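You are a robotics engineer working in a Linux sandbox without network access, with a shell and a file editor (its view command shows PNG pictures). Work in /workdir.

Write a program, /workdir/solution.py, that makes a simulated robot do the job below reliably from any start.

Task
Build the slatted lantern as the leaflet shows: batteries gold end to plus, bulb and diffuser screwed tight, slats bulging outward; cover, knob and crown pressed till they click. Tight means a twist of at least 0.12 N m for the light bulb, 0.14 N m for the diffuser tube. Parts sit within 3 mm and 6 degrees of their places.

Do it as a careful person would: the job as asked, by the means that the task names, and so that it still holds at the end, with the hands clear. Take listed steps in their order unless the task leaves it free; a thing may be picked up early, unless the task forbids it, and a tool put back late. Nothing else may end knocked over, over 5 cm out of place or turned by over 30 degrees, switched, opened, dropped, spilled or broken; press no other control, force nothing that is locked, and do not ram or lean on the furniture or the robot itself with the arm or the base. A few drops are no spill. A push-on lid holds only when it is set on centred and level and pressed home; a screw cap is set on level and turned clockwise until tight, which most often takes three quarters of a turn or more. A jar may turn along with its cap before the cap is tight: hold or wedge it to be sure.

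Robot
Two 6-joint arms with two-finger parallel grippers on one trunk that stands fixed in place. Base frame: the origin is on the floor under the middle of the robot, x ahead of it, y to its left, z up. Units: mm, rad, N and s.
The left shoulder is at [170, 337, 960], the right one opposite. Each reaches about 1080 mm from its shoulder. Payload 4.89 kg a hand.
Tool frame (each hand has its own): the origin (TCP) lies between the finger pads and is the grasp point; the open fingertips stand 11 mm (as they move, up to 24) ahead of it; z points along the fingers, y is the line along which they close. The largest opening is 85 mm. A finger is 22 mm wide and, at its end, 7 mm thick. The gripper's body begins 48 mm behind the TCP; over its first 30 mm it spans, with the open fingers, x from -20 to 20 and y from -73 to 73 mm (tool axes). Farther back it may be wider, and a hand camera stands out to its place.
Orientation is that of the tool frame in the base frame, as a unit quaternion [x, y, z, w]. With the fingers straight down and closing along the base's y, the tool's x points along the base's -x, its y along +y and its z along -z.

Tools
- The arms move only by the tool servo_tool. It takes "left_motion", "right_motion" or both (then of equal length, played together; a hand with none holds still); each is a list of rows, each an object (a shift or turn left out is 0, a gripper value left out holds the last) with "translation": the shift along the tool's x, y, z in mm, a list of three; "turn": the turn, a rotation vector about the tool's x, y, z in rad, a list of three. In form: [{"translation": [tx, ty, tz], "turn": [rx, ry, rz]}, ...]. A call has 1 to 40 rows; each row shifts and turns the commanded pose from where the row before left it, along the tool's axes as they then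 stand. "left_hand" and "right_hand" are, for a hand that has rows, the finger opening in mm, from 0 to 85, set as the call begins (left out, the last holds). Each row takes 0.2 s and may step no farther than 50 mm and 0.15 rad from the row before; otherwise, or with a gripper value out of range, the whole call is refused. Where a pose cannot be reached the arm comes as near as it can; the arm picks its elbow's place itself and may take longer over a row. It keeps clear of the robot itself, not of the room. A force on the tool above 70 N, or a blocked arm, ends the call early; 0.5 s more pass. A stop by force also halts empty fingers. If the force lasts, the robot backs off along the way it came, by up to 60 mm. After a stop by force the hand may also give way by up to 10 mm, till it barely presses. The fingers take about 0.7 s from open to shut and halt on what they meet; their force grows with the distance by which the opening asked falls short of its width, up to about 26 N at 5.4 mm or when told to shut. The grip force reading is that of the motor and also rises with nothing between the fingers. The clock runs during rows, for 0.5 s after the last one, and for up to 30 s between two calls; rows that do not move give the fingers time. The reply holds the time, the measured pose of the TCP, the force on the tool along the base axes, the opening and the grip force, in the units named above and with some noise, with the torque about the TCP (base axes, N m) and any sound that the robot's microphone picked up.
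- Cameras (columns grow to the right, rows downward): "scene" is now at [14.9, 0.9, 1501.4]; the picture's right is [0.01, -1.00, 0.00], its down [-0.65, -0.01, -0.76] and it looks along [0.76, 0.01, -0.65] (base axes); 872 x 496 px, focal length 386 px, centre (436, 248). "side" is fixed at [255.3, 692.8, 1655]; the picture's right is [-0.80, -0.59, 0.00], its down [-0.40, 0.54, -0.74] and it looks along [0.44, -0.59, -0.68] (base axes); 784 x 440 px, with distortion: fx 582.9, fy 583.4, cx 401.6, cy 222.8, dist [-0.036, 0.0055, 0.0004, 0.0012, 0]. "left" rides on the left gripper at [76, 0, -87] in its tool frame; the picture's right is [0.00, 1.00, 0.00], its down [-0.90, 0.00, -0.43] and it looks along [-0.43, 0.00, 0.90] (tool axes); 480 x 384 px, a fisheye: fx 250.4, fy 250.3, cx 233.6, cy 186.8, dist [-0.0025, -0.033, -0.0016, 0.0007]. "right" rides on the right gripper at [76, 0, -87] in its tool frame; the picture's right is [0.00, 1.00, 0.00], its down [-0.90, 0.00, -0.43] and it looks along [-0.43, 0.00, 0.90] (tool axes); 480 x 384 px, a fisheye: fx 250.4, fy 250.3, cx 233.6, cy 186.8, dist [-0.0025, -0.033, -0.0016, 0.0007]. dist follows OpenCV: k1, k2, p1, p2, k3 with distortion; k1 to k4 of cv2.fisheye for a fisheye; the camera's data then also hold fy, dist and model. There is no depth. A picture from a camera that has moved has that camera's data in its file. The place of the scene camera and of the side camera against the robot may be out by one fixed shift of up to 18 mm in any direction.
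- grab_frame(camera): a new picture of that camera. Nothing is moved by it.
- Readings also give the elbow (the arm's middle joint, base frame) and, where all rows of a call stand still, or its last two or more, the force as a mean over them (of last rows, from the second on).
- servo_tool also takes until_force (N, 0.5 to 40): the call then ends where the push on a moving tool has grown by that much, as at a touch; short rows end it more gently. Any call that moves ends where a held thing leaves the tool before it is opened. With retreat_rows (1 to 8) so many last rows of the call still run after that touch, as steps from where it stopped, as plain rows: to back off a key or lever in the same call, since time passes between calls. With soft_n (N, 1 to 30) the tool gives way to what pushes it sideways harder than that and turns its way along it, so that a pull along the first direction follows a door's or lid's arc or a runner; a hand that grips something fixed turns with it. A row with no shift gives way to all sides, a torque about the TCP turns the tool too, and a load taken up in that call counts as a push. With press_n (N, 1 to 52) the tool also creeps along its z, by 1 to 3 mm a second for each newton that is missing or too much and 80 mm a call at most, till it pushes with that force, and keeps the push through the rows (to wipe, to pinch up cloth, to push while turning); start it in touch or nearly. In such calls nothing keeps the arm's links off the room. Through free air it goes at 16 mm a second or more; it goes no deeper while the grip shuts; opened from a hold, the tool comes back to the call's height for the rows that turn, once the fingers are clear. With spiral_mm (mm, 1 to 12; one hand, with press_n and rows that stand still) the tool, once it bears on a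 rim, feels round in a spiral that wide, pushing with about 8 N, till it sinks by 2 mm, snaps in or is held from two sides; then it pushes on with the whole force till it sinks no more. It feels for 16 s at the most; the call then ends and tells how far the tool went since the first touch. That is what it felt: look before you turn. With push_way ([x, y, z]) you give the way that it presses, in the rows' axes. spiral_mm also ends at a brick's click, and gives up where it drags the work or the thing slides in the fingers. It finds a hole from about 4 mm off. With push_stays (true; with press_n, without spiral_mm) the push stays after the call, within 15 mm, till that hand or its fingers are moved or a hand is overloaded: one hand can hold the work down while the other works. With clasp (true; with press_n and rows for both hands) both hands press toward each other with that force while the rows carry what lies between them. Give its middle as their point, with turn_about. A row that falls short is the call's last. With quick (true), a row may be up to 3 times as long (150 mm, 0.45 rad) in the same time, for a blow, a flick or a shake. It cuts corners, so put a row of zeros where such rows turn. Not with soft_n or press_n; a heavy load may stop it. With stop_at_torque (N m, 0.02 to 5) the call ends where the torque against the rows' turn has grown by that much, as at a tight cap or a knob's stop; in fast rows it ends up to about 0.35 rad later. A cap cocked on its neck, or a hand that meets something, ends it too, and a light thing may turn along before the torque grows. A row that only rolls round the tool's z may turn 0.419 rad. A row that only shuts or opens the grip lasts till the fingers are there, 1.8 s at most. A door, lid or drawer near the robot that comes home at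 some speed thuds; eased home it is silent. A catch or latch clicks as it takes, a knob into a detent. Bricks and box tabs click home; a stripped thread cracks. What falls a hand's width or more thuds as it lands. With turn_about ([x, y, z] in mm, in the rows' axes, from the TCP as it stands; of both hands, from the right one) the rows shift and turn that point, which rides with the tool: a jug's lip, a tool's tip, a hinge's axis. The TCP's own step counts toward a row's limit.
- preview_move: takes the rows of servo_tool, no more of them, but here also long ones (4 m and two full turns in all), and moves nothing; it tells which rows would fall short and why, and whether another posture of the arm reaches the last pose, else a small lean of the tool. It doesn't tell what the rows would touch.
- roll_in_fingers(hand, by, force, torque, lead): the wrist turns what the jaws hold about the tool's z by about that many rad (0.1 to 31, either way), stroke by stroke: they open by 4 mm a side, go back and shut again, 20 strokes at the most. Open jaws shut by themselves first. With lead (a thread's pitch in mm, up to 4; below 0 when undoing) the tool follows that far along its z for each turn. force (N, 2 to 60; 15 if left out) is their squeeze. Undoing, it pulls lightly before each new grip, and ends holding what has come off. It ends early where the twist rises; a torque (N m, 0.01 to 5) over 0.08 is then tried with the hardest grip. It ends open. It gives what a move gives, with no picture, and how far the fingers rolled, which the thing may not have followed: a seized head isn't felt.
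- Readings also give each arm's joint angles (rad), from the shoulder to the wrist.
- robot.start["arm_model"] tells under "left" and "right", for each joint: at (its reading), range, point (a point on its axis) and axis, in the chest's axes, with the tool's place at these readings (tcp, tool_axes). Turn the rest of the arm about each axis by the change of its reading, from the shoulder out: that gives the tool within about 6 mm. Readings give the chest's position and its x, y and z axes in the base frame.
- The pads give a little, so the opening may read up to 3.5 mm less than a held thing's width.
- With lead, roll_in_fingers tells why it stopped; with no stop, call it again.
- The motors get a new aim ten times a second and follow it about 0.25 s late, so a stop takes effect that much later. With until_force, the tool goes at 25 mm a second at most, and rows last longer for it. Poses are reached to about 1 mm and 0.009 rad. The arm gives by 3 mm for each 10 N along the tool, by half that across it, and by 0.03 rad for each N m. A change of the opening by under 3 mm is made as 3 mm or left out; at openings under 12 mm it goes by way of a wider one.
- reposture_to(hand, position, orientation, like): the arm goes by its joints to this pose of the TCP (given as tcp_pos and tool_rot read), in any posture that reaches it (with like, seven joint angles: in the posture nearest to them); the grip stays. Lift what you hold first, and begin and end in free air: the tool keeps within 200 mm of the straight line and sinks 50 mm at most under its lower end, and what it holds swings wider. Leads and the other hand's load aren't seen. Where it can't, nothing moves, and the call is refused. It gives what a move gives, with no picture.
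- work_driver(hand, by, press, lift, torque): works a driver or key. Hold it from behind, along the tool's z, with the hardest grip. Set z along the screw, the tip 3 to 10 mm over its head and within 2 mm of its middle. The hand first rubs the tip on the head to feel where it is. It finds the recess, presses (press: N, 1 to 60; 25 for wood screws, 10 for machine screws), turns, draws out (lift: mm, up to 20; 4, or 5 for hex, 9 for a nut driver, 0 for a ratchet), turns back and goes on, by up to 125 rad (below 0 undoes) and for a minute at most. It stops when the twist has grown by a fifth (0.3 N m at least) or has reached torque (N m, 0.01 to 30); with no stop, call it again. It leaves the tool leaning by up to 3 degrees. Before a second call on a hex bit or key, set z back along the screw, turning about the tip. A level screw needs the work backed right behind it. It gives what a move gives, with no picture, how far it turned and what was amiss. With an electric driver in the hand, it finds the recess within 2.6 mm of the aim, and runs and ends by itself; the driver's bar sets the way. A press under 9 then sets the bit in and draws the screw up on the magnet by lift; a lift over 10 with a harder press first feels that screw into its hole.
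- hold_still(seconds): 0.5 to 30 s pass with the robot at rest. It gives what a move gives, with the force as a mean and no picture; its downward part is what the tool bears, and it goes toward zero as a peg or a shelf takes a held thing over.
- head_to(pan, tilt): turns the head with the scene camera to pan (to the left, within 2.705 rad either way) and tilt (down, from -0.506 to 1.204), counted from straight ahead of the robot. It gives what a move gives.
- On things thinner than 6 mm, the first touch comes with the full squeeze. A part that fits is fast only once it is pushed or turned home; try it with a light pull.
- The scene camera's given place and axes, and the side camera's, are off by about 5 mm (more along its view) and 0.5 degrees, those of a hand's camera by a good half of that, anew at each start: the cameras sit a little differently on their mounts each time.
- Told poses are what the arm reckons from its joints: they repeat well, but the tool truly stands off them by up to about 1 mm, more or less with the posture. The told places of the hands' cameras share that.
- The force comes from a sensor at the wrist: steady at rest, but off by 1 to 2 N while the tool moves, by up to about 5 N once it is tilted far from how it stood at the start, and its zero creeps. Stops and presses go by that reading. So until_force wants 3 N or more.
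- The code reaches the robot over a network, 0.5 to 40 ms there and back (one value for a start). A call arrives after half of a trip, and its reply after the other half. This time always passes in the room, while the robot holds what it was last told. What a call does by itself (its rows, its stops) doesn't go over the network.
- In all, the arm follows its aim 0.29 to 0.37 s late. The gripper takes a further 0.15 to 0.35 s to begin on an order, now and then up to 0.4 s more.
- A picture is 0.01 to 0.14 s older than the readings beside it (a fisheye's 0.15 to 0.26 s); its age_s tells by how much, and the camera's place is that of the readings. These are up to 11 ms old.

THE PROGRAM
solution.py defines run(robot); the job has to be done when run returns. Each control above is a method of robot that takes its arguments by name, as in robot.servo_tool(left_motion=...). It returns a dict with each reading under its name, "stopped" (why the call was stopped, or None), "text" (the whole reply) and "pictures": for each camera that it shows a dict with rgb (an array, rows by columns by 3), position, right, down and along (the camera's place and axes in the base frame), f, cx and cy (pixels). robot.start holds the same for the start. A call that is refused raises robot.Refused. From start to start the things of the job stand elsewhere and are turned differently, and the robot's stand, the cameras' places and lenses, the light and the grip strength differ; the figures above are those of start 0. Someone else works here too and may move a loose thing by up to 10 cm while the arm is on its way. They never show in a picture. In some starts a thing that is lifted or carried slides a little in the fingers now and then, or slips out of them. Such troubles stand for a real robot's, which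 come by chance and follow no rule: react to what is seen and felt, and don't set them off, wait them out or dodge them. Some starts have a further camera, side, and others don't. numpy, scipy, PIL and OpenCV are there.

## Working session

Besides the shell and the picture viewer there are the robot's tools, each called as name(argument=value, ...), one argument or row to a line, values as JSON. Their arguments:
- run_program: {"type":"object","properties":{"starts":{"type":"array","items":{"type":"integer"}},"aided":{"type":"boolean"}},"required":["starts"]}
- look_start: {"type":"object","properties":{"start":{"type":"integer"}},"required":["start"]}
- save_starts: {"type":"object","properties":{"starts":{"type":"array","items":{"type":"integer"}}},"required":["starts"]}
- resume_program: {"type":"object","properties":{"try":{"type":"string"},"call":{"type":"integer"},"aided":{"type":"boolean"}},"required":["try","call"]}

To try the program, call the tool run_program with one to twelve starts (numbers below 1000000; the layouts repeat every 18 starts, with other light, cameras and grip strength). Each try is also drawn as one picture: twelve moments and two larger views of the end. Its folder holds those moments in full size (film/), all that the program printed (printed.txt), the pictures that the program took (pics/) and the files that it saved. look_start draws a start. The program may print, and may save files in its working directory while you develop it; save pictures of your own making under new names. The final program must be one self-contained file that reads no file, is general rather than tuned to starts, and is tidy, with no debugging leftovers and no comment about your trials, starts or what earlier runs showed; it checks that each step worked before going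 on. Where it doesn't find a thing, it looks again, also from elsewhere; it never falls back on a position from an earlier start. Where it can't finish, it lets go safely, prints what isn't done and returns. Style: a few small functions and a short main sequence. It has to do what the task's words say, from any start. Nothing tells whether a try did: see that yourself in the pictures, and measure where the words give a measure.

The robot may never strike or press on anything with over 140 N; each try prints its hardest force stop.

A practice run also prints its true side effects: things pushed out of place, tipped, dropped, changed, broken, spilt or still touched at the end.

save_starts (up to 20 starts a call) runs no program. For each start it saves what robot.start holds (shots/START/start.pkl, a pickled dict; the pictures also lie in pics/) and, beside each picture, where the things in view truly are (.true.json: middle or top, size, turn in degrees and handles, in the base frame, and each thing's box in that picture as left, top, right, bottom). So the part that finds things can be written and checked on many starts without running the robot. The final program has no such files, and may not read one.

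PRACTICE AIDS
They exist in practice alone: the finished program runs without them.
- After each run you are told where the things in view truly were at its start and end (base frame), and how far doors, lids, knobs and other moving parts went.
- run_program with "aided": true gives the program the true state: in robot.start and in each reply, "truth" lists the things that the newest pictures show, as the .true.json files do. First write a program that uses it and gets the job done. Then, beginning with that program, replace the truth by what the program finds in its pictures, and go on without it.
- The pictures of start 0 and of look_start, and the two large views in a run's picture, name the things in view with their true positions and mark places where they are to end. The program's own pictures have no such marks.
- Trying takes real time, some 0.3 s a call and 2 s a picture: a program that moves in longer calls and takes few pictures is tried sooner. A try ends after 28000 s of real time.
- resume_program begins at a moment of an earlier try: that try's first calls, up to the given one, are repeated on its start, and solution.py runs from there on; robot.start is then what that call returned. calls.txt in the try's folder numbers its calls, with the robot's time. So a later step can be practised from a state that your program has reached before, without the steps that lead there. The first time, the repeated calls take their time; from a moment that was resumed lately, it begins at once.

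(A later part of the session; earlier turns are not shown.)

```bash
cd /workdir && sed -n 1,420p src/c_job.py
```

```text
# ---------------------------------------------------------------- finding things

Loose = namedtuple('Loose', 'name shade place')
Held = namedtuple('Held', 'name shade origin spot')


class Job:
    """What is known of the table: the base, the parts on it (name and spot in its frame) and the loose parts."""

    def __init__(self, robot):
        self.robot, self.right, self.left = robot, Arm(robot, 'right'), Arm(robot, 'left')
        self.base = self.home = self.lost = self.goal = None
        self.fitted, self.loose, self.pockets, self.tried, self.origins = [], [], [], [], {}

    def other(self, arm):
        return self.left if arm is self.right else self.right

    def missing(self, name):
        return dict(battery=2, slat=10).get(name, 1) - sum(n == name for n, _ in self.fitted)

    def obstacles(self):
        things = [(thing.name, thing.place) for thing in self.loose] + [(n, joined(self.base, s)) for n, s in self.fitted]
        clouds = [placed(BASE_CLOUD, self.base)] + [placed(POCKET_CLOUD, pocket) for pocket in self.pockets]
        return cKDTree(np.vstack(clouds + [placed(part_cloud(name), place) for name, place in things]))


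def overview(arm, eyes):
    """Pictures of the table from on high."""
    arm.rise(1050)
    views = []
    for x, y in eyes:
        arm.move(at((x, y, 1170), 0, (0, -.25)), tip=CAMERA, opening=None if arm.held else 85, rest=3)
        views.append(arm.look())
    return views


def base_in(views, z):
    """Searches pictures for the base; gives its place, or None."""
    for outlines, yaws in ((SLOTS, np.arange(9) * PI / 45), ([PLATE], np.arange(180) * PI / 90)):
        turns = [at(TCP, a) for a in SLOT_ANGLES] if outlines is SLOTS else [at(TCP), at((-56, 0, 0), PI)]
        starts = [joined(place, turn) for _, place in search(views, outlines, (520, 1060, -260, 260), z, yaws, 2)
                  for turn in turns]
        place = best_fit(views, SLOTS + [PLATE], starts, widths=(4, 2))[1]
        if agreement(views, SLOTS, place) + agreement(views, [PLATE], place) > 1:
            return at(place[:3], nearest(place[3], 0))


def find_base(job, arm):
    for x in (570, 680, 500):
        views = overview(arm, [(x, arm.side * 130), (x + 40, arm.side * 20)])
        if job.base is not None and measure_base(job, arm, views[1]):
            return
        place = base_in(views, TABLE if job.base is None else job.base[2])
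        if place is not None:
            job.base = place
            return
    raise Trouble('the base is not to be seen')


def calibrate(job, arm):
    """Measures the base from several sides, and with it how the camera truly sits on the hand."""
    find_base(job, arm)
    views = []
    for back, z, yaw, tilt in ((40, 250, 0, (0, 0)), (10, 200, -1.4, (0, 0)), (60, 195, 0, (0, -.5)),
                               (10, 200, 1.4, (0, 0)), (10, 270, 1.4, (.3, 0))):
        arm.move(at(job.base[:3] + (-back, 0, z), yaw, tilt), rest=4)
        views.append(arm.look())
    mount, seen = arm.mount.copy(), [best_fit([view], SLOTS, around(job.base, 6))[1] for view in views]
    place = fit(views, SLOTS + [SOCKET], job.base, (0, 1, 2, 3), (12, 3, 2, 1.5, 1.5), mount, seen)
    if min(agreement([view], SLOTS, place) for view in views) < .6:
        raise Trouble('the pictures of the base do not agree')
    arm.mount, job.base = mount, place


def measure_base(job, arm, view):
    """Brings the base's place up to date from one picture; tells whether the picture shows it."""
    things = [(name, joined(job.base, spot)) for name, spot in job.fitted]
    for name, place in things + ([(arm.held.name, joined(arm.place, arm.held.spot))] if arm.held else []):
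        view.hide(placed(np.vstack(PARTS[name].shape + [circle(6, 0)]), place))
    starts = [job.base + at(TCP, turn) for turn in (0, -.06, -.12, .06)]
    share, place = best_fit([view], SLOTS + [SOCKET, PLATE], starts, widths=(6, 3, 1.5, 1.5))
    if share > .55:
        job.base = place
    return share > .55


def over_base(job, point, margin):
    x, y, _ = placed(point, inverse(job.base))
    return abs(x + 28) < 112 + margin and abs(y) < 82 + margin


def tint_of(views, points):
    return np.median([tints(view, points) for view in views], (0, 1))


def shade_at(views, name, place):
    """'pale' or 'dark' for a slat at the place, '' for another part, None if the tint there is not the part's."""
    tint = tint_of(views, placed(PARTS[name].skin, place))[:2]
    if norm(tint - PARTS[name].tint) < .13:
        return ('pale' if tint[1] > .14 else 'dark') if name == 'slat' else ''


def distinct(found):
    """The places of scored finds, the best first, without those that repeat a better one."""
    places = [place for _, place in sorted(found, key=lambda hit: -hit[0])]
    return [place for i, place in enumerate(places) if all(norm((place - other)[:2]) > 12 for other in places[:i])]


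def candidates(job, views, name, box):
    """Places at which the views show a part standing upright, the likeliest first."""
    part, z, found = PARTS[name], job.base[2] + TRAY, []
    if name == 'slat':
        hits = search_slats(views, box, z, 16)
    else:
        hits = search(views, [part.plan], box, z, np.arange(30) * PI / 30 if len(part.plan) == 4 else [0], 14)
    for score, place in hits:
        if over_base(job, place[:3], 10) or shade_at(views, name, place) is None:
            continue
        if name == 'slat':
            turned = joined(place, at((-10, 0, 0), PI))
            share, place = best_fit(views, part.shape, [place, turned], (0, 1, 3, 4), (4, 3, 2, 1.5))
        else:
            share, place = best_fit(views, part.shape, [place], (0, 1, 3), (3, 2, 1.5))
        if score * share > .2:
            found.append((score * share, place))
    return distinct(found)


def survey(job, arm, shift=0):
    """Finds the loose parts on this arm's side of the table."""
    x, y = placed((-28, 0, 0), job.home)[:2]
    views = overview(arm, [(x - 190 + shift, y + arm.side * aside) for aside in (70, 240, 400)])
    names = [name for name in PARTS if (name == 'slat') == (arm is job.left)]
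    box = (x - 260, x + 220, *((job.base[1] + 95, y + 520) if arm is job.left else (y - 520, y + 200)))
    job.loose = [thing for thing in job.loose if thing.name not in names]
    for name in filter(job.missing, names):
        for place in candidates(job, views, name, box)[:job.missing(name)]:
            job.loose.append(Loose(name, shade_at(views, name, place), place))


def fetch(job, arm, name, shade=''):
    """Takes the nearest such part off the list of loose ones; looks for it if need be."""
    for shift in (None, 0, 90, -70):
        if shift is not None:
            survey(job, arm, shift)
        things = [thing for thing in job.loose if thing[:2] == (name, shade)]
        if things:
            chosen = min(things, key=lambda thing: norm((thing.place - job.base)[:2]))
            job.loose = [thing for thing in job.loose if thing is not chosen]
            return chosen
    job.lost = (name, shade) if name in job.origins else None
    raise Trouble(f'the {name} is not to be seen')


def measure_part(job, views, name, place):
    """The place of a loose part that is about at the place given."""
    shape, free, starts = PARTS[name].shape, (0, 1, 3) if name in ('battery', 'cover') else (0, 1), [place]
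    if len(views) == 1:
        starts = around(place, 3.5)
    if name == 'slat':
        free, starts = (0, 1, 3, 4), starts + [place + at(TCP, 0, (lean, 0)) for lean in (-.03, .03, -.06, .06)]
    elif len(views) > 1:
        free += (2,)
    place = best_fit(views, shape, starts, free, (4, 3, 1.5, 1.5))[1]
    for level in job.base[2] + vec(0, TRAY):
        if 2 in free and abs(place[2] - level) < 2:
            place = fit(views, shape, above(place, level), free[:-1], (2, 1.5))
    if agreement(views[-1:], shape, place) < .45:
        raise Trouble(f'the {name} is not where it was seen')
    return place


def gold_forward(view, place):
    """A battery's place, with its x axis toward the gold end."""
    back, front = (tint_of([view], placed(block(6, 4, 12, middle=(x, 0)), place))[0] for x in (-18, 18))
    return joined(place, at(TCP, PI * (back > front)))


# ---------------------------------------------------------------- handling things

ROUND = vec(0, .3, -.3, .6, -.6, .9, -.9, 1.2, -1.2, 1.55)
HOLE_PROBES = np.array([TCP] + [k * heading(a + k / 2) for k in (1, 2) for a in np.arange(6) * PI / 3])
SLOT_PROBES = np.array([(x, y, 0) for y in (0, 2, -2) for x in (0, 2, -2, 4, -4, 6, -6)])


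def room(obstacles, points, enough=20):
    """How far the points stay from the obstacles, up to a distance that is enough."""
    return min(obstacles.query(points, distance_upper_bound=enough)[0].min(), enough)


def grasp(arm, name, place, turn):
    """The place of the hand that grips a part, turned against it, and leant as far as the reach asks."""
    hand = arm.wound(joined(place, at(PARTS[name].hold * UP, turn)))
    return arm.leaning(hand, way=nearest(hand[3], arm.azimuth(hand), PI), margin=16)


def roomiest(job, arm, name, place, turns, opening):
    """Of the turns against a part, the one that leaves the hand most room, else the first."""
    obstacles = job.obstacles()

    def worth(turn):
        hand = arm.wound(joined(place, at(PARTS[name].hold * UP, turn)))
        return room(obstacles, placed(hand_cloud(opening), hand), 14) * (abs(hand[3] - arm.azimuth(hand)) < 2.95)
    return max(turns, key=worth)


def close_on(arm, thing, hold, width):
    """Grips a part; the hold is the place in its frame at which the hand is meant to be."""
    off = joined(inverse(arm.place), joined(thing.place, hold))
    if off[2] < (-12.5 if on_its_side(thing.name, hold) else -3):
        raise Trouble(f'the fingers met something on the way to the {thing.name}')
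    arm.grip(0)
    if abs(arm.opening - width) > 2.5:
        raise Trouble(f'the fingers did not close on the {thing.name}')
    arm.held = Held(*thing, joined(at((off[0], 0, off[2]), 0, (0, off[5])), inverse(hold)))


def pick(job, arm, thing, turns):
    """Measures a loose part from two sides, grips it with the hand turned by one of the turns, and lifts it off."""
    (name, shade, place), part = thing, PARTS[thing.name]
    opening, lift = part.width + (16 if name == 'slat' else 12), part.top + 38 - part.hold
    arm.rise()
    over = above(grasp(arm, name, place, nearest(turns[0], -place[3], PI)), max(CEILING, place[2] + part.top + 70))
    arm.move(over + at((0, 45 * np.sign(arm.root[1] - over[1]), 0)), opening=opening, rest=3)
    view = arm.look()
    place = measure_part(job, [view], name, place)
    if name == 'battery':
        place = gold_forward(view, place)
    elif name not in ('cover', 'slat'):
        place[3] = arm.azimuth(place) if arm.spare(place + at(part.hold * UP)) < 25 else 0
    turn = roomiest(job, arm, name, place, turns, opening)
    arm.move(above(grasp(arm, name, place, turn), arm.aim[2]))
    arm.settle(grasp(arm, name, place, turn) + at(attitude(place).apply(lift * UP)))
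    place = measure_part(job, [view, arm.look()], name, place)
    up = attitude(place).apply(UP)
    arm.settle(grasp(arm, name, place, turn) + at((lift - 8) * up))
    arm.shift((8 - lift) * up, step=5, rest=1, until_force=8)
    close_on(arm, Loose(name, shade, place), at(part.hold * UP, turn), part.width)
    arm.shift(part.hover * up, step=8)


def take(job, arm, name, turns, shade=''):
    """Gets such a part into the hand, unless it is there already."""
    if not arm.held:
        pick(job, arm, fetch(job, arm, name, shade), turns)
        job.origins[name] = arm.held.origin


def hand_for(arm, goal):
    """The place to take the held part's underside to, as a tip, so that the part stands as the goal says."""
    return arm.wound(joined(goal, inverse(at(TCP, arm.held.spot[3], arm.held.spot[4:]))))


def route(job, obstacles, start, end):
    """Points from start to end that keep away from what is taller than both, and from the table's edge."""
    (x0, y0), (x1, y1) = np.minimum(start, end)[:2] - 140, np.maximum(start, end)[:2] + 140
    nodes = cKDTree(grid((x0, x1, y0, y1), 0, 6)[..., :2].reshape(-1, 2))
    tall = obstacles.data[obstacles.data[:, 2] > max(start[2], end[2]) - 20, :2]
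    free = cKDTree(np.vstack([tall, (0, 0)])).query(nodes.data, distance_upper_bound=80)[0]
    cost = 1 + (40 / np.maximum(free, 12)) ** 6 + ((nodes.data[:, 0] - job.middle) / 100) ** 2
    first, node = nodes.query([end[:2], start[:2]])[1]
    before = dijkstra(nodes.sparse_distance_matrix(nodes, 14).tocsr().multiply(cost), True, first, True)[1]
    points = []
    while node != first:
        node = before[node]
        points.append(nodes.data[node])
    return points[1:-1:2] + [end[:2]]


def carry(job, arm, goal):
    """Takes the held part to over the goal, round tall things and no higher than the rest asks for."""
    name, _, _, spot = arm.held
    obstacles, middle = job.obstacles(), part_cloud(name).mean(0) * [1, 1, 0]
    tip = placed(middle, spot)
    start, end = joined(arm.aim, at(tip)), hand_for(arm, joined(goal, at(middle)))
    path = [at(vec(xy, 0), start[3], end[4:]) for xy in [start[:2]] + route(job, obstacles, start, end)]
    path += list(np.linspace(path[-1], above(end, 0), int(abs(end[3] - start[3]) / .13) + 2)[1:])
    points = placed(part_cloud(name), spot)
    points = np.vstack([hand_cloud(round(arm.opening)), points, points - (PARTS[name].hover - 12) * UP])
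    z, places = start[2] if name != 'slat' else max(start[2], end[2]), [start]
    for place in path:
        while room(obstacles, placed(points[::3] - tip, above(place, z)), 8) < 8:
            z += 4
        places += [above(places[-1], z)] * int(z > places[-1][2]) + [above(place, z)]
    arm.move(*places[1:], above(end, max(z, end[2])), tip=tip, step=28, rest=3)


def bring(job, arm, spot):
    """Brings the held part to over its spot on the base, by what the camera shows; gives the place for the rim."""
    part, tip = PARTS[arm.held.name], arm.held.spot[:3]
    job.goal, over = spot, above(spot, part.rim + part.hover)
    for _ in range(3):
        carry(job, arm, joined(job.base, over))
        if measure_base(job, arm, arm.look()):
            arm.move(above(hand_for(arm, joined(job.base, spot)), placed(tip, arm.aim)[2]), tip=tip)
            arm.settle(hand_for(arm, joined(job.base, over)), tip)
            if measure_base(job, arm, arm.look()):
                return hand_for(arm, joined(job.base, above(spot, part.rim)))
        find_base(job, arm)
    raise Trouble('the base is not to be made out from close by')


def dip(arm, place, depth, force, height=None):
    """Lowers the held part gently from a height over a place until it touches; gives the point that it gets to."""
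    tip, height = arm.held.spot[:3], height or PARTS[arm.held.name].hover
    arm.settle(place + at(height * UP), tip)
    arm.shift(-(height + depth) * UP, step=.5 if height < 5 else .8, until_force=force)
    return placed(tip, arm.place)


def feel_in(arm, place, depth, force, probes):
    """Feels for the rim at a place, then for the way in; tells whether the held part went in by about a depth."""
    rim = dip(arm, place + at(attitude(place).apply((0, 6, 0))), 8, 3.5)[2]
    if not arm.stopped:
        raise Trouble(f'the {arm.held.name} does not meet its mount')
    arm.shift(3 * UP)
    for probe in probes:
        point = placed(probe, place)
        for _ in range(3):
            point = dip(arm, at(vec(point[:2], rim), place[3], place[4:]), 6, force, 2.5)
            if not arm.stopped:
                arm.shift((rim - depth - 3 - point[2]) * UP, step=1.2, until_force=4)
            sunk = rim - placed(arm.held.spot[:3], arm.place)[2]
            if sunk > .62 * depth:
                return True
            arm.shift((sunk + 2.5) * UP, step=4)
            if sunk < -1.8:
                return False
            if sunk < .9:
                break
    return False


def insert(job, arm, spot, depth, force, probes):
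    """Brings the held part to its spot and lowers it into its mount."""
    for _ in range(4):
        if feel_in(arm, bring(job, arm, spot), depth, force, probes):
            return
        arm.shift(10 * UP, step=8)
    raise Trouble(f'the {arm.held.name} does not go onto its mount')


def let_go(arm, gap=7):
    part, arm.held = PARTS[arm.held.name], None
    arm.grip(max(arm.opening + gap, 15))
    arm.shift((part.top - part.hold + 40) * UP, step=15)


def press(arm, point, force):
    """Presses on a point with shut fingers; gives how far over it they end."""
    arm.grip(0)
    arm.settle(at(point + 14 * UP, arm.aim[3]), FINGERTIPS)
    arm.shift(-(16 + force * .4) * UP, step=1.5, until_force=force)
    height = (placed(FINGERTIPS, arm.place) - point)[2]
    arm.shift((14 - height) * UP, step=8)
    return height


def click_home(job, arm, place, gap=7):
    """Lets the held part go and presses it until it clicks; takes it up again if it does not."""
    held, part, clicks = arm.held, PARTS[arm.held.name], arm.clicks
    let_go(arm, gap)
    for force in (16, 26, 36):
        press(arm, placed(part.top * UP, place), force)
        if arm.clicks > clicks:
            return
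    pick(job, arm, Loose(held.name, '', place + at((part.rim - part.seat) / 2 * UP)), [-held.spot[3]])
    arm.held = arm.held._replace(origin=held.origin)
    raise Trouble(f'the {held.name} did not click')


def tighten(arm, opening):
    """Twists what stands between the fingers, bearing down so that the base does not turn along; gives the twist."""
    arm.move(at(arm.aim[:3], arm.azimuth(arm.aim) + .5))
    arm.grip(0)
    slack = arm.twist
    arm.servo([at(TCP)] * 5 + [at(TCP, -.03)] * 35, press_n=12, stop_at_torque=.2)
    twist = abs(arm.twist - slack)
    arm.grip(opening)
    return twist


def screw(job, arm, name, lead, aside):
    """Takes a new grip on the held part and turns it until it is tight, then feels its top to make sure that it is home."""
    part, arm.held = PARTS[name], None
    arm.grip(part.width + 20)
    arm.settle(at(placed((part.seat + 6 + part.hold) * UP, job.base), arm.aim[3]))
    for _ in range(4):
        arm.read(job.robot.roll_in_fingers(hand=arm.name, by=16, force=20, torque=.08, lead=lead))
        arm.aim = arm.place
        if arm.stopped and tighten(arm, part.width + 14) > .17:
            arm.shift(50 * UP, step=15)
            if press(arm, placed((part.seat + part.top) * UP, job.base) + aside * heading(arm.aim[3] + PI / 2), 4) < 2.5:
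                return
            break
    raise Trouble(f'the {name} does not screw home')


# ---------------------------------------------------------------- the steps

def side_on(job, name, xy):
    """The hand's yaw, in the base's frame, for the work at the battery end."""
    yaws = sorted((PI / 2, -PI / 2), key=lambda yaw: -np.sin(job.base[3] + yaw))
    return roomiest(job, job.right, name, joined(job.base, at(vec(xy, PARTS[name].rim + 12))), yaws, 40)


def fit_battery(job, bay):
    arm, spot = job.right, at(vec(bay, PARTS['battery'].seat), -PI / 2)
    take(job, arm, 'battery', [side_on(job, 'battery', bay) - spot[3]])
    dip(arm, bring(job, arm, spot), 12, 4)
    click_home(job, arm, joined(job.base, spot), 5)
    job.fitted.append(('battery', spot))


def fit_cap(job, name, xy):
    arm = job.right
    take(job, arm, name, ROUND if name == 'knob' else (0, PI))
    spot = at(vec(xy, PARTS[name].seat), side_on(job, name, xy) + arm.held.spot[3])
```

```bash
cd /workdir && sed -n 420,870p src/c_job.py
```

```text
    spot = at(vec(xy, PARTS[name].seat), side_on(job, name, xy) + arm.held.spot[3])
    insert(job, arm, spot, 10.5, 7, .9 * HOLE_PROBES)
    click_home(job, arm, joined(job.base, spot))
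    job.fitted.append((name, spot))


def take_for_axis(job, name, yaw=None):
    """Picks up a round part; gives its spot on the lantern's axis for a yaw of the hand."""
    arm = job.right
    take(job, arm, name, ROUND)
    return at(PARTS[name].seat * UP, (arm.aim[3] if yaw is None else yaw) + arm.held.spot[3] - job.base[3])


def fit_ring(job):
    spot = take_for_axis(job, 'ring')
    insert(job, job.right, spot, 18, 5, 1.2 * HOLE_PROBES)
    let_go(job.right)
    job.fitted.append(('ring', spot))


def fit_bulb(job):
    arm = job.right
    spot = take_for_axis(job, 'bulb', arm.azimuth(job.base) + 2.6)
    insert(job, arm, spot, 7.5, 7, .9 * HOLE_PROBES)
    arm.servo([at(TCP, -.2)] * 25, press_n=6)
    screw(job, arm, 'bulb', 2.8, 0)
    job.fitted.append(('bulb', spot))


def fit_tube(job):
    arm, spot = job.right, take_for_axis(job, 'tube')
    insert(job, arm, spot, 17.5, 5, 1.3 * HOLE_PROBES)
    screw(job, arm, 'tube', 3, 26.5)
    job.fitted.append(('tube', spot))


def slat_spot(angle):
    return at(51.9 * heading(angle) + PARTS['slat'].seat * UP, angle + PI)


def fit_slat(job, shade, angle):
    arm, spot = job.left, slat_spot(angle)
    take(job, arm, 'slat', [0], shade)
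    insert(job, arm, spot, 16, 4, SLOT_PROBES)
    let_go(arm, 11)
    job.fitted.append(('slat', spot))


def tube_top(job, arm):
    """The place of the fitted tube, by its upper end."""
    part, views = PARTS['tube'], []
    place = joined(job.base, at(part.seat * UP))
    arm.rise(1000)
    for aside in (-50, 0):
        arm.move(at(place[:3] + (0, aside, part.top + 70)), opening=85, rest=3)
        views.append(arm.look())
    share, place = best_fit(views, part.shape[:2], around(place, 3), (0, 1, 2), (3, 2, 1.5))
    if share < .5 or not measure_base(job, arm, views[1]):
        raise Trouble('the tube is not where it was')
    return place


def fit_crown(job):
    arm, part = job.right, PARTS['crown']
    axis, base = tube_top(job, arm), job.base
    spot = take_for_axis(job, 'crown')
    place = bring(job, arm, spot)
    if norm((job.base - base)[:2]) < 4:
        place[:2] = axis[:2]
    dip(arm, place, 8, 4)
    click_home(job, arm, at(vec(place[:2], base[2] + part.seat)), 12)
    job.fitted.append(('crown', spot))


def within_reach(job, base, spots):
    """Whether the arms reach all these places of the TCP in the base's frame, with the fingers straight down."""
    places = [(arm, arm.wound(joined(base, spot))) for arm, spot in spots]
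    return all(arm.spare(place) > 12 and (arm is job.right or abs(place[3] - arm.azimuth(place)) < 2.98) for arm, place in places)


def draw_near(job, spots):
    """Draws the base toward the robot by its neck, as far as it takes to reach the spots."""
    arm = job.right
    if within_reach(job, job.base, spots):
        return
    goal = at(job.base[:3], nearest(0, job.base[3], PI / 5))
    while not within_reach(job, goal, spots) and placed((-28, 0, 0), goal)[0] > job.front - 50:
        goal[0] -= 4
    neck = 76 * UP
    arm.rise()
    arm.move(arm.leaning(at(job.base[:3] + neck, arm.azimuth(job.base))) + at(120 * UP), opening=46, rest=3)
    if not measure_base(job, arm, arm.look()):
        raise Trouble('the base is not where it was seen')
    arm.settle(arm.leaning(at(job.base[:3] + neck, arm.azimuth(job.base)), margin=16) + at(28 * UP))
    arm.shift(-28 * UP, step=5, rest=1, until_force=8)
    arm.grip(0)
    if abs(arm.opening - 26) > 2.5:
        raise Trouble('the fingers did not close on the socket')
    arm.move(joined(goal, joined(inverse(job.base), arm.aim)), step=8, rest=2)
    arm.grip(46)
    job.base = goal
    arm.move(arm.aim + at(100 * UP), rest=3)
    if not measure_base(job, arm, arm.look()):
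        find_base(job, arm)


# ---------------------------------------------------------------- after trouble

ACROSS = as_place(TCP, Rot.from_matrix([[0, 1, 0], [0, 0, 1], [1, 0, 0]]))
MEETING = vec(640, 0, 1070)


def put_back(job, arm):
    """Sets what the hand holds down where it came from, and takes the hand clear. Notes a part that may have fallen."""
    held, arm.aim = arm.held, arm.place
    try:
        if held and arm.opening > 3 and 'left the tool' not in arm.stopped:
            arm.shift(24 * UP, step=10)
            carry(job, arm, held.origin + at(36 * UP))
            arm.settle(hand_for(arm, held.origin + at(36 * UP)), held.spot[:3])
            arm.shift(-48 * UP, step=1.2, until_force=4)
            held = held if held.name in LYING else None
    finally:
        arm.held, job.lost = None, held[:2] if held else job.lost
    arm.grip(min(arm.opening + 8, 85))
    arm.rise()


def on_its_side(name, place):
    return name in LYING and norm(place[4:]) > .7


def fallen_shape(name, place):
    return LYING[name].shape if on_its_side(name, place) else PARTS[name].shape


def unrolled(place, pivot, axis, up):
    """The place, rolled about an axis of its own until another points upward."""
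    R = Rot.align_vectors([attitude(place).apply(axis), UP], [axis, up], [1e3, 1])[0]
    return as_place(placed(pivot, place) - R.apply(pivot), R)


def fit_fallen(views, name, starts):
    """Fits a part in any attitude. A roll about its axis counts only where the views bear it out."""
    shape = fallen_shape(name, starts[0])
    share, place = best_fit(views, shape, starts, range(6))
    if name == 'battery':
        return share, unrolled(place, 7 * UP, heading(0), UP)
    if not on_its_side(name, place):
        return share, place if name in ('cover', 'slat') else at(place[:3], starts[0][3], place[4:])
    face = vec(0, np.sign(attitude(place).apply((0, 1, 0))[2]), 0)
    level = unrolled(place, vec(-10 * (name == 'slat'), 0, 66), UP, face)
    level = best_fit(views, shape, [level], (0, 1, 2, 4, 5), (2, 1.5))
    return level if name != 'slat' or level[0] > share - .04 else (share, place)


def likeness(views, name, shade, place):
    """The share of a fallen part's skin that has its tint."""
    if not shade:
        return np.mean([norm(tints(view, placed(PARTS[name].skin, place))[:, :2] - PARTS[name].tint) < .13 for view in views])
    skin = placed([(-4, 0, z) for z in range(5 if on_its_side(name, place) else 80, 136, 5)], place)
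    red, yellow, _ = np.vstack([tints(view, skin) for view in views]).T
    return np.mean((red > .04) & (abs(yellow - red - SHADES[shade]) < .05))


def fallen_starts(job, views, name, shade, box):
    """Where single views show the outline of a fallen part: for each, places along the line of sight."""
    yaws, found = [0] if name in ('knob', 'ring', 'crown') else np.arange(72) * PI / 36, []
    for pitch in LYING[name].pitches if name in LYING else [0]:
        rest = at(TCP, 0, (pitch, 0))
        rest = joined(rest, at(-np.vstack(fallen_shape(name, rest)).mean(0)))
        shape = [placed(body, rest) for body in fallen_shape(name, rest)]
        for view in views:
            for _, hit in search([view], [np.vstack(shape) * [1, 1, 0]], box, job.base[2] + 22, yaws, 150, 2):
                if likeness([view], name, shade, joined(hit, rest)) > .5:
                    share, hit = best_fit([view], shape, [hit], widths=(3, 2))
                    ray = (view.eye - hit[:3]) / (view.eye[2] - hit[2])
                    starts = [joined(hit + at(rise * ray), rest) for rise in (0, -10, 10, -20, 20)]
                    found.append((share * max(likeness(views, name, shade, start) for start in starts), starts))
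    return [starts for _, starts in sorted(found, key=lambda hit: -hit[0])[:20]]


def standing_starts(job, name):
    """Where a lost part may have come down upright: where it came from or was to go, or in a pocket of the rack."""
    seats = [job.origins[name]] + ([] if job.goal is None else [joined(job.base, job.goal)]) + job.pockets * (name == 'slat')
    return [[joined(at(seat[:3], seat[3]), at(TCP, 0, (lean, 0))) for lean in (0, .05, -.05, .1, -.1, .3, -.3)] for seat in seats]


def find_fallen(job, views, name, shade, box):
    """The places at which the views may show a lost part, the likeliest first."""
    known = [thing.place for thing in job.loose if thing.name == name]
    known += [joined(job.base, spot) for other, spot in job.fitted if other == name]
    standing, found = standing_starts(job, name), []
    for i, starts in enumerate(standing + fallen_starts(job, views, name, shade, box)):
        share, place = fit_fallen(views, name, starts)
        middle = placed(np.vstack(fallen_shape(name, place)).mean(0), place)
        buried = over_base(job, middle, -8) and middle[2] < job.base[2] + 21
        if not buried and all(norm((place - other)[:3]) > 14 for other in known):
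            found.append((share * likeness(views, name, shade, place) + .1 * (i < len(standing)), place))
    return distinct([hit for hit in found if hit[0] > .42])


@lru_cache(None)
def across(name, z, spin, turn):
    """The hold across a long part at a height, and the width there. Unturned, the camera is toward its foot."""
    hold = joined(joined(at(z * UP, spin), ACROSS), at(TCP, turn))
    x, y, _ = placed(cloud(LYING[name].shape), inverse(hold)).T
    low, high = y[abs(x) < 10].min(), y[abs(x) < 10].max()
    return joined(hold, at((0, (low + high) / 2, 10))), high - low


def holds(name, place):
    """The holds by which a fallen part can be taken, each with the width there."""
    part = PARTS[name]
    if on_its_side(name, place):
        spins = (0, PI) if name == 'slat' else (0, PI, .3, -.3, PI + .3, PI - .3)
        return [across(name, z, spin, turn) for z in LYING[name].grips for spin in spins for turn in (0, PI)]
    if name not in ('battery', 'cover'):
        return [(at(part.hold * UP, turn), part.width) for turn in np.arange(1 if name == 'slat' else 12) * PI / 6]
    ways = (0, part.width, (0, 10, -10, 20, -20)), (PI / 2, np.ptp(part.plan[:, 0]), (0, 6, -6))
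    return [(joined(at(TCP, turn + quarter), at((x, 0, part.hold))), width)
            for quarter, width, shifts in ways for x in shifts for turn in (0, PI)]


def reaching(arm, place, hold):
    return arm.leaning(arm.wound(joined(place, hold)), margin=14)


def best_hold(job, arm, name, place):
    """The hold that leaves the hand most room, with its width, or None. Holds like those tried come last."""
    obstacles, ranked = job.obstacles(), []
    for rank, (hold, width) in enumerate(holds(name, place)):
        with suppress(Trouble):
            hand, points = reaching(arm, place, hold), hand_cloud(round(width) + 8)
            tips, body = points[points[:, 2] < 0], points[points[:, 2] >= 0]
            free = min(room(obstacles, placed(body + lift * UP, hand), 8) for lift in (6, 45))
            blocked = sum(room(obstacles, placed(tips + lift * UP, hand), 3) < 2.2 for lift in range(3, 25, 3))
            again = sum(norm(hold[:3] - other[:3]) < 3 and (name in LYING or hold[3] == other[3]) for other in job.tried)
            if free > 2.2 and norm(hand[4:]) < .8 and abs(hand[3] - arm.azimuth(hand)) < 2.95:
                ranked.append((.5 * free - blocked - 8 * norm(hand[4:]) ** 2 - 3 * again - .02 * rank, hold, width))
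    return max(ranked, key=lambda choice: choice[0])[1:] if ranked else None


def look_closer(arm, views, name, place, hand):
    """Takes the hand to near a fallen part and adds two views on the way; gives the part's place, or None."""
    side, back = attitude(hand).apply([(0, 1, 0), UP])
    arm.rise(1010)
    arm.move(above(hand + at(50 * back + 60 * side), 1010), rest=3)
    views.append(arm.look())
    arm.move(above(hand + at(70 * back), 1010))
    arm.settle(hand + at(50 * back))
    views.append(arm.look())
    flipped = [joined(place, at(z * UP, 0, (PI, 0))) for z in (132, 143) if name == 'slat' and on_its_side(name, place)]
    place = fit_fallen(views[-4:], name, around(place, 3) + flipped)[1]
    if agreement(views[-2:], fallen_shape(name, place), place) > (.56 if flipped else .48):
        return place


def drag_free(job, arm, place, hold):
    """Draws a slat that lies hemmed in toward the open, with the fingertips on its face."""
    point, obstacles = placed(hold[:3] * [1, 0, 1], place), job.obstacles()
    hand, face = joined(at(point, arm.aim[3], arm.aim[4:]), at(-FINGERTIPS)), placed(part_cloud('slat'), place)[::9]
    walls = cKDTree(obstacles.data[obstacles.data[:, 2] > point[2] - 1, :2])

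    def worth(way):
        free = np.minimum(walls.query((face + way)[:, :2])[0], 20) + np.minimum(walls.query((face + way / 2)[:, :2])[0], 3)
        clear = room(obstacles, placed(hand_cloud(0) + 8 * UP, hand) + way, 4)
        return free.mean() + 3 * clear - ((point[0] + way[0] - job.middle) / 80) ** 2

    arm.grip(0)
    arm.settle(hand + at(12 * UP))
    arm.shift(-16 * UP, step=1.5, until_force=4)
    if arm.stopped:
        arm.shift(max([24 * heading(a) for a in np.arange(12) * PI / 6], key=worth), step=2, press_n=5)
    arm.shift(30 * UP, step=8)


def grab(job, arm, views, thing):
    """Grips a part that lies anyhow. Tells whether it is there, with room for the hand."""
    name, shade, place = thing
    for _ in range(2):
        choice, before = best_hold(job, arm, name, place), place
        if choice is None:
            return False
        hold, width = choice
        arm.grip(max(width + 8, 20))
        place = look_closer(arm, views, name, place, reaching(arm, place, hold))
        if place is None:
            return False
        if norm(placed(hold[:3], place) - placed(hold[:3], before)) < 8 and norm((place - before)[:3]) < 60:
            break
    else:
        return False
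    hand = reaching(arm, place, hold)
    back = attitude(hand).apply(UP)
    arm.settle(hand + at(40 * back))
    arm.shift(-40 * back, step=1.5, rest=1, until_force=4)
    job.tried.append(hold)
    try:
        close_on(arm, Loose(name, shade, place), hold, width)
    except Trouble:
        arm.shift(30 * back, opening=max(width + 8, 20), step=6)
        if name == 'slat' and on_its_side(name, place):
            drag_free(job, arm, place, hold)
        raise
    arm.shift(40 * back, step=6)
    return True


def hand_over(giver, taker, choices):
    """Passes the held part on in the air, by the hold that keeps the hands apart and twists the wrists least."""
    name, shade, origin, spot = giver.held
    own = cKDTree(placed(hand_cloud(round(giver.opening)), inverse(spot)))

    def giving(hold):
        backs = attitude(spot).inv().apply(UP), attitude(hold).apply(UP)
        R = Rot.align_vectors([(0, giver.side, 1), (0, taker.side, 1)], backs)[0]
        return giver.wound(joined(as_place(MEETING - R.apply(hold[:3]), R), inverse(spot)))

    hold, width = max(choices, key=lambda choice: room(own, placed(hand_cloud(60), choice[0])) - 9 * abs(giving(choice[0])[3]))
    giver.settle(giving(hold))
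    place, leaving = joined(giver.place, spot), taker
    hand = taker.wound(joined(place, hold))
    back = attitude(hand).apply(UP)
    taker.move(hand + at(150 * back), opening=min(width + 24, 85))
    taker.settle(hand + at(60 * back))
    taker.shift(-60 * back, step=4, rest=1, until_force=8)
    try:
        close_on(taker, Loose(name, shade, place), hold, width)
        taker.held = taker.held._replace(origin=joined(joined(origin, inverse(spot)) + at(20 * UP), taker.held.spot))
        leaving, giver.held = giver, None
    finally:
        leaving.grip(min(width + 45, 85))
        leaving.shift(attitude(leaving.aim).apply(170 * UP), step=15)


def measure_held(arm, helper):
    """Shows the held part's side to the other hand's camera, to learn how it sits in the fingers."""
    arm.settle(at(arm.aim[:3], 0, arm.aim[4:]))
    view, (name, _, _, spot) = helper.look(), arm.held
    view.eye, view.axes = placed(view.eye, inverse(arm.place)), attitude(arm.place).inv().as_matrix() @ view.axes
    for body in hand_bodies(arm.opening):
        view.hide(body)
    starts = [joined(at((x, 0, 0), 0, (0, lean)), spot) for x in (0, 4, -4) for lean in (0, .07, -.07, .14, -.14)]
    share, spot = best_fit([view], LYING[name].shape, starts, (0, 2, 5))
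    if share > .5:
        arm.held = arm.held._replace(spot=spot)


def set_upright(job, arm):
    """Changes the hold across a long part for the usual one, with the help of the other hand."""
    name, helper, hold = arm.held.name, job.other(arm), inverse(arm.held.spot)
    ahead, _, back = attitude(hold).as_matrix().T
    spin, turn = np.arctan2(-back[0], back[1]), PI * (ahead[2] < 0)
    spin = nearest(0, spin, PI) if name == 'slat' else spin
    z = hold[2] + (45 if hold[2] < 45 else -46)
    arm.move(above(arm.aim, MEETING[2]), step=10)
    hand_over(arm, helper, [across(name, z, spin + k * PI / 2, turn) for k in (-1, 1)])
    turns = [0] if name == 'slat' else [spin, spin + PI]
    hand_over(helper, arm, [(at(PARTS[name].hold * UP, a), PARTS[name].width) for a in turns])
    arm.held = arm.held._replace(origin=job.origins[name])
    measure_held(arm, helper)
    helper.park()
    arm.move(at(MEETING))


def retrieve(job, arm):
    """Looks for the lost part. A long one ends upright in the hand, a flat one where it came from."""
    (name, shade), (x, y) = job.lost, placed((-28, 0, 0), job.base)[:2]
    eyes = (-200, 260), (-200, 60), (-80, 0), (-80, 200)
    views = overview(arm, [(x + ahead, y + arm.side * aside) for ahead, aside in eyes])
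    places = find_fallen(job, views, name, shade, (x - 240, x + 260, *sorted(y + arm.side * vec(-200, 500))))
    if not any(grab(job, arm, list(views), Loose(name, shade, place)) for place in places[:3]):
        survey(job, arm)
    elif name not in LYING:
        arm.held = arm.held._replace(origin=job.origins[name])
        put_back(job, arm)
        job.loose.append(Loose(name, shade, job.origins[name]))
    elif on_its_side(name, arm.held.spot):
        set_upright(job, arm)
    job.lost, job.goal, job.tried = None, None, []


def recover(job, arm):
    """Frees the hands and looks at the table anew."""
    for hand in arm, job.other(arm):
        put_back(job, hand)
    job.other(arm).park()
    if job.home is not None:
        find_base(job, arm)
        retrieve(job, arm) if job.lost else survey(job, arm)


def attempt(job, arm, step, *details):
    """Does a step; after trouble it recovers and tries again."""
    job.goal = None
    for failures in range(10):
        try:
            if failures:
                recover(job, arm)
            return step(job, *details)
        except (Trouble, job.robot.Refused) as trouble:
            print(f'{step.__name__}: {trouble}')
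    raise Trouble(f'{step.__name__} did not work')


# ---------------------------------------------------------------- the job

def build(job):
    right, left = job.right, job.left
    right.park()
    attempt(job, left, calibrate, left)
    job.home = job.base
    survey(job, left)
    job.pockets = [thing.place for thing in job.loose]
    left.park()
    attempt(job, right, calibrate, right)
    survey(job, right)
    xs = [thing.place[0] for thing in job.loose]
    job.front, job.middle = min(xs), np.mean(xs)
    attempt(job, right, draw_near, [(right, at(vec(xy, 85))) for xy in BAYS + [SHAFT]])
    for bay in BAYS:
        attempt(job, right, fit_battery, bay)
    attempt(job, right, fit_cap, 'knob', SHAFT)
    attempt(job, right, fit_cap, 'cover', HOLDER)
    attempt(job, right, draw_near, [(right, at(228 * UP))] + [(left, slat_spot(a) + at(169 * UP)) for a in SLOT_ANGLES])
    for step in (fit_ring, fit_bulb, fit_tube):
        attempt(job, right, step)
    right.park()
    for shade, angles in (('pale', SLOT_ANGLES[0::2]), ('dark', SLOT_ANGLES[1::2])):
        for angle in sorted(angles, key=lambda a: right.spare(joined(job.base, slat_spot(a)))):
            attempt(job, left, fit_slat, shade, angle)
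    left.park()
    attempt(job, right, fit_crown)
    right.park()


def run(robot):
    job = Job(robot)
    try:
        build(job)
    except Trouble as trouble:
        print(f'Not done: {trouble}. Missing:', [name for name in PARTS if job.missing(name)])
        for arm in job.right, job.left:
            with suppress(Trouble, robot.Refused):
                put_back(job, arm)
                arm.park()
```

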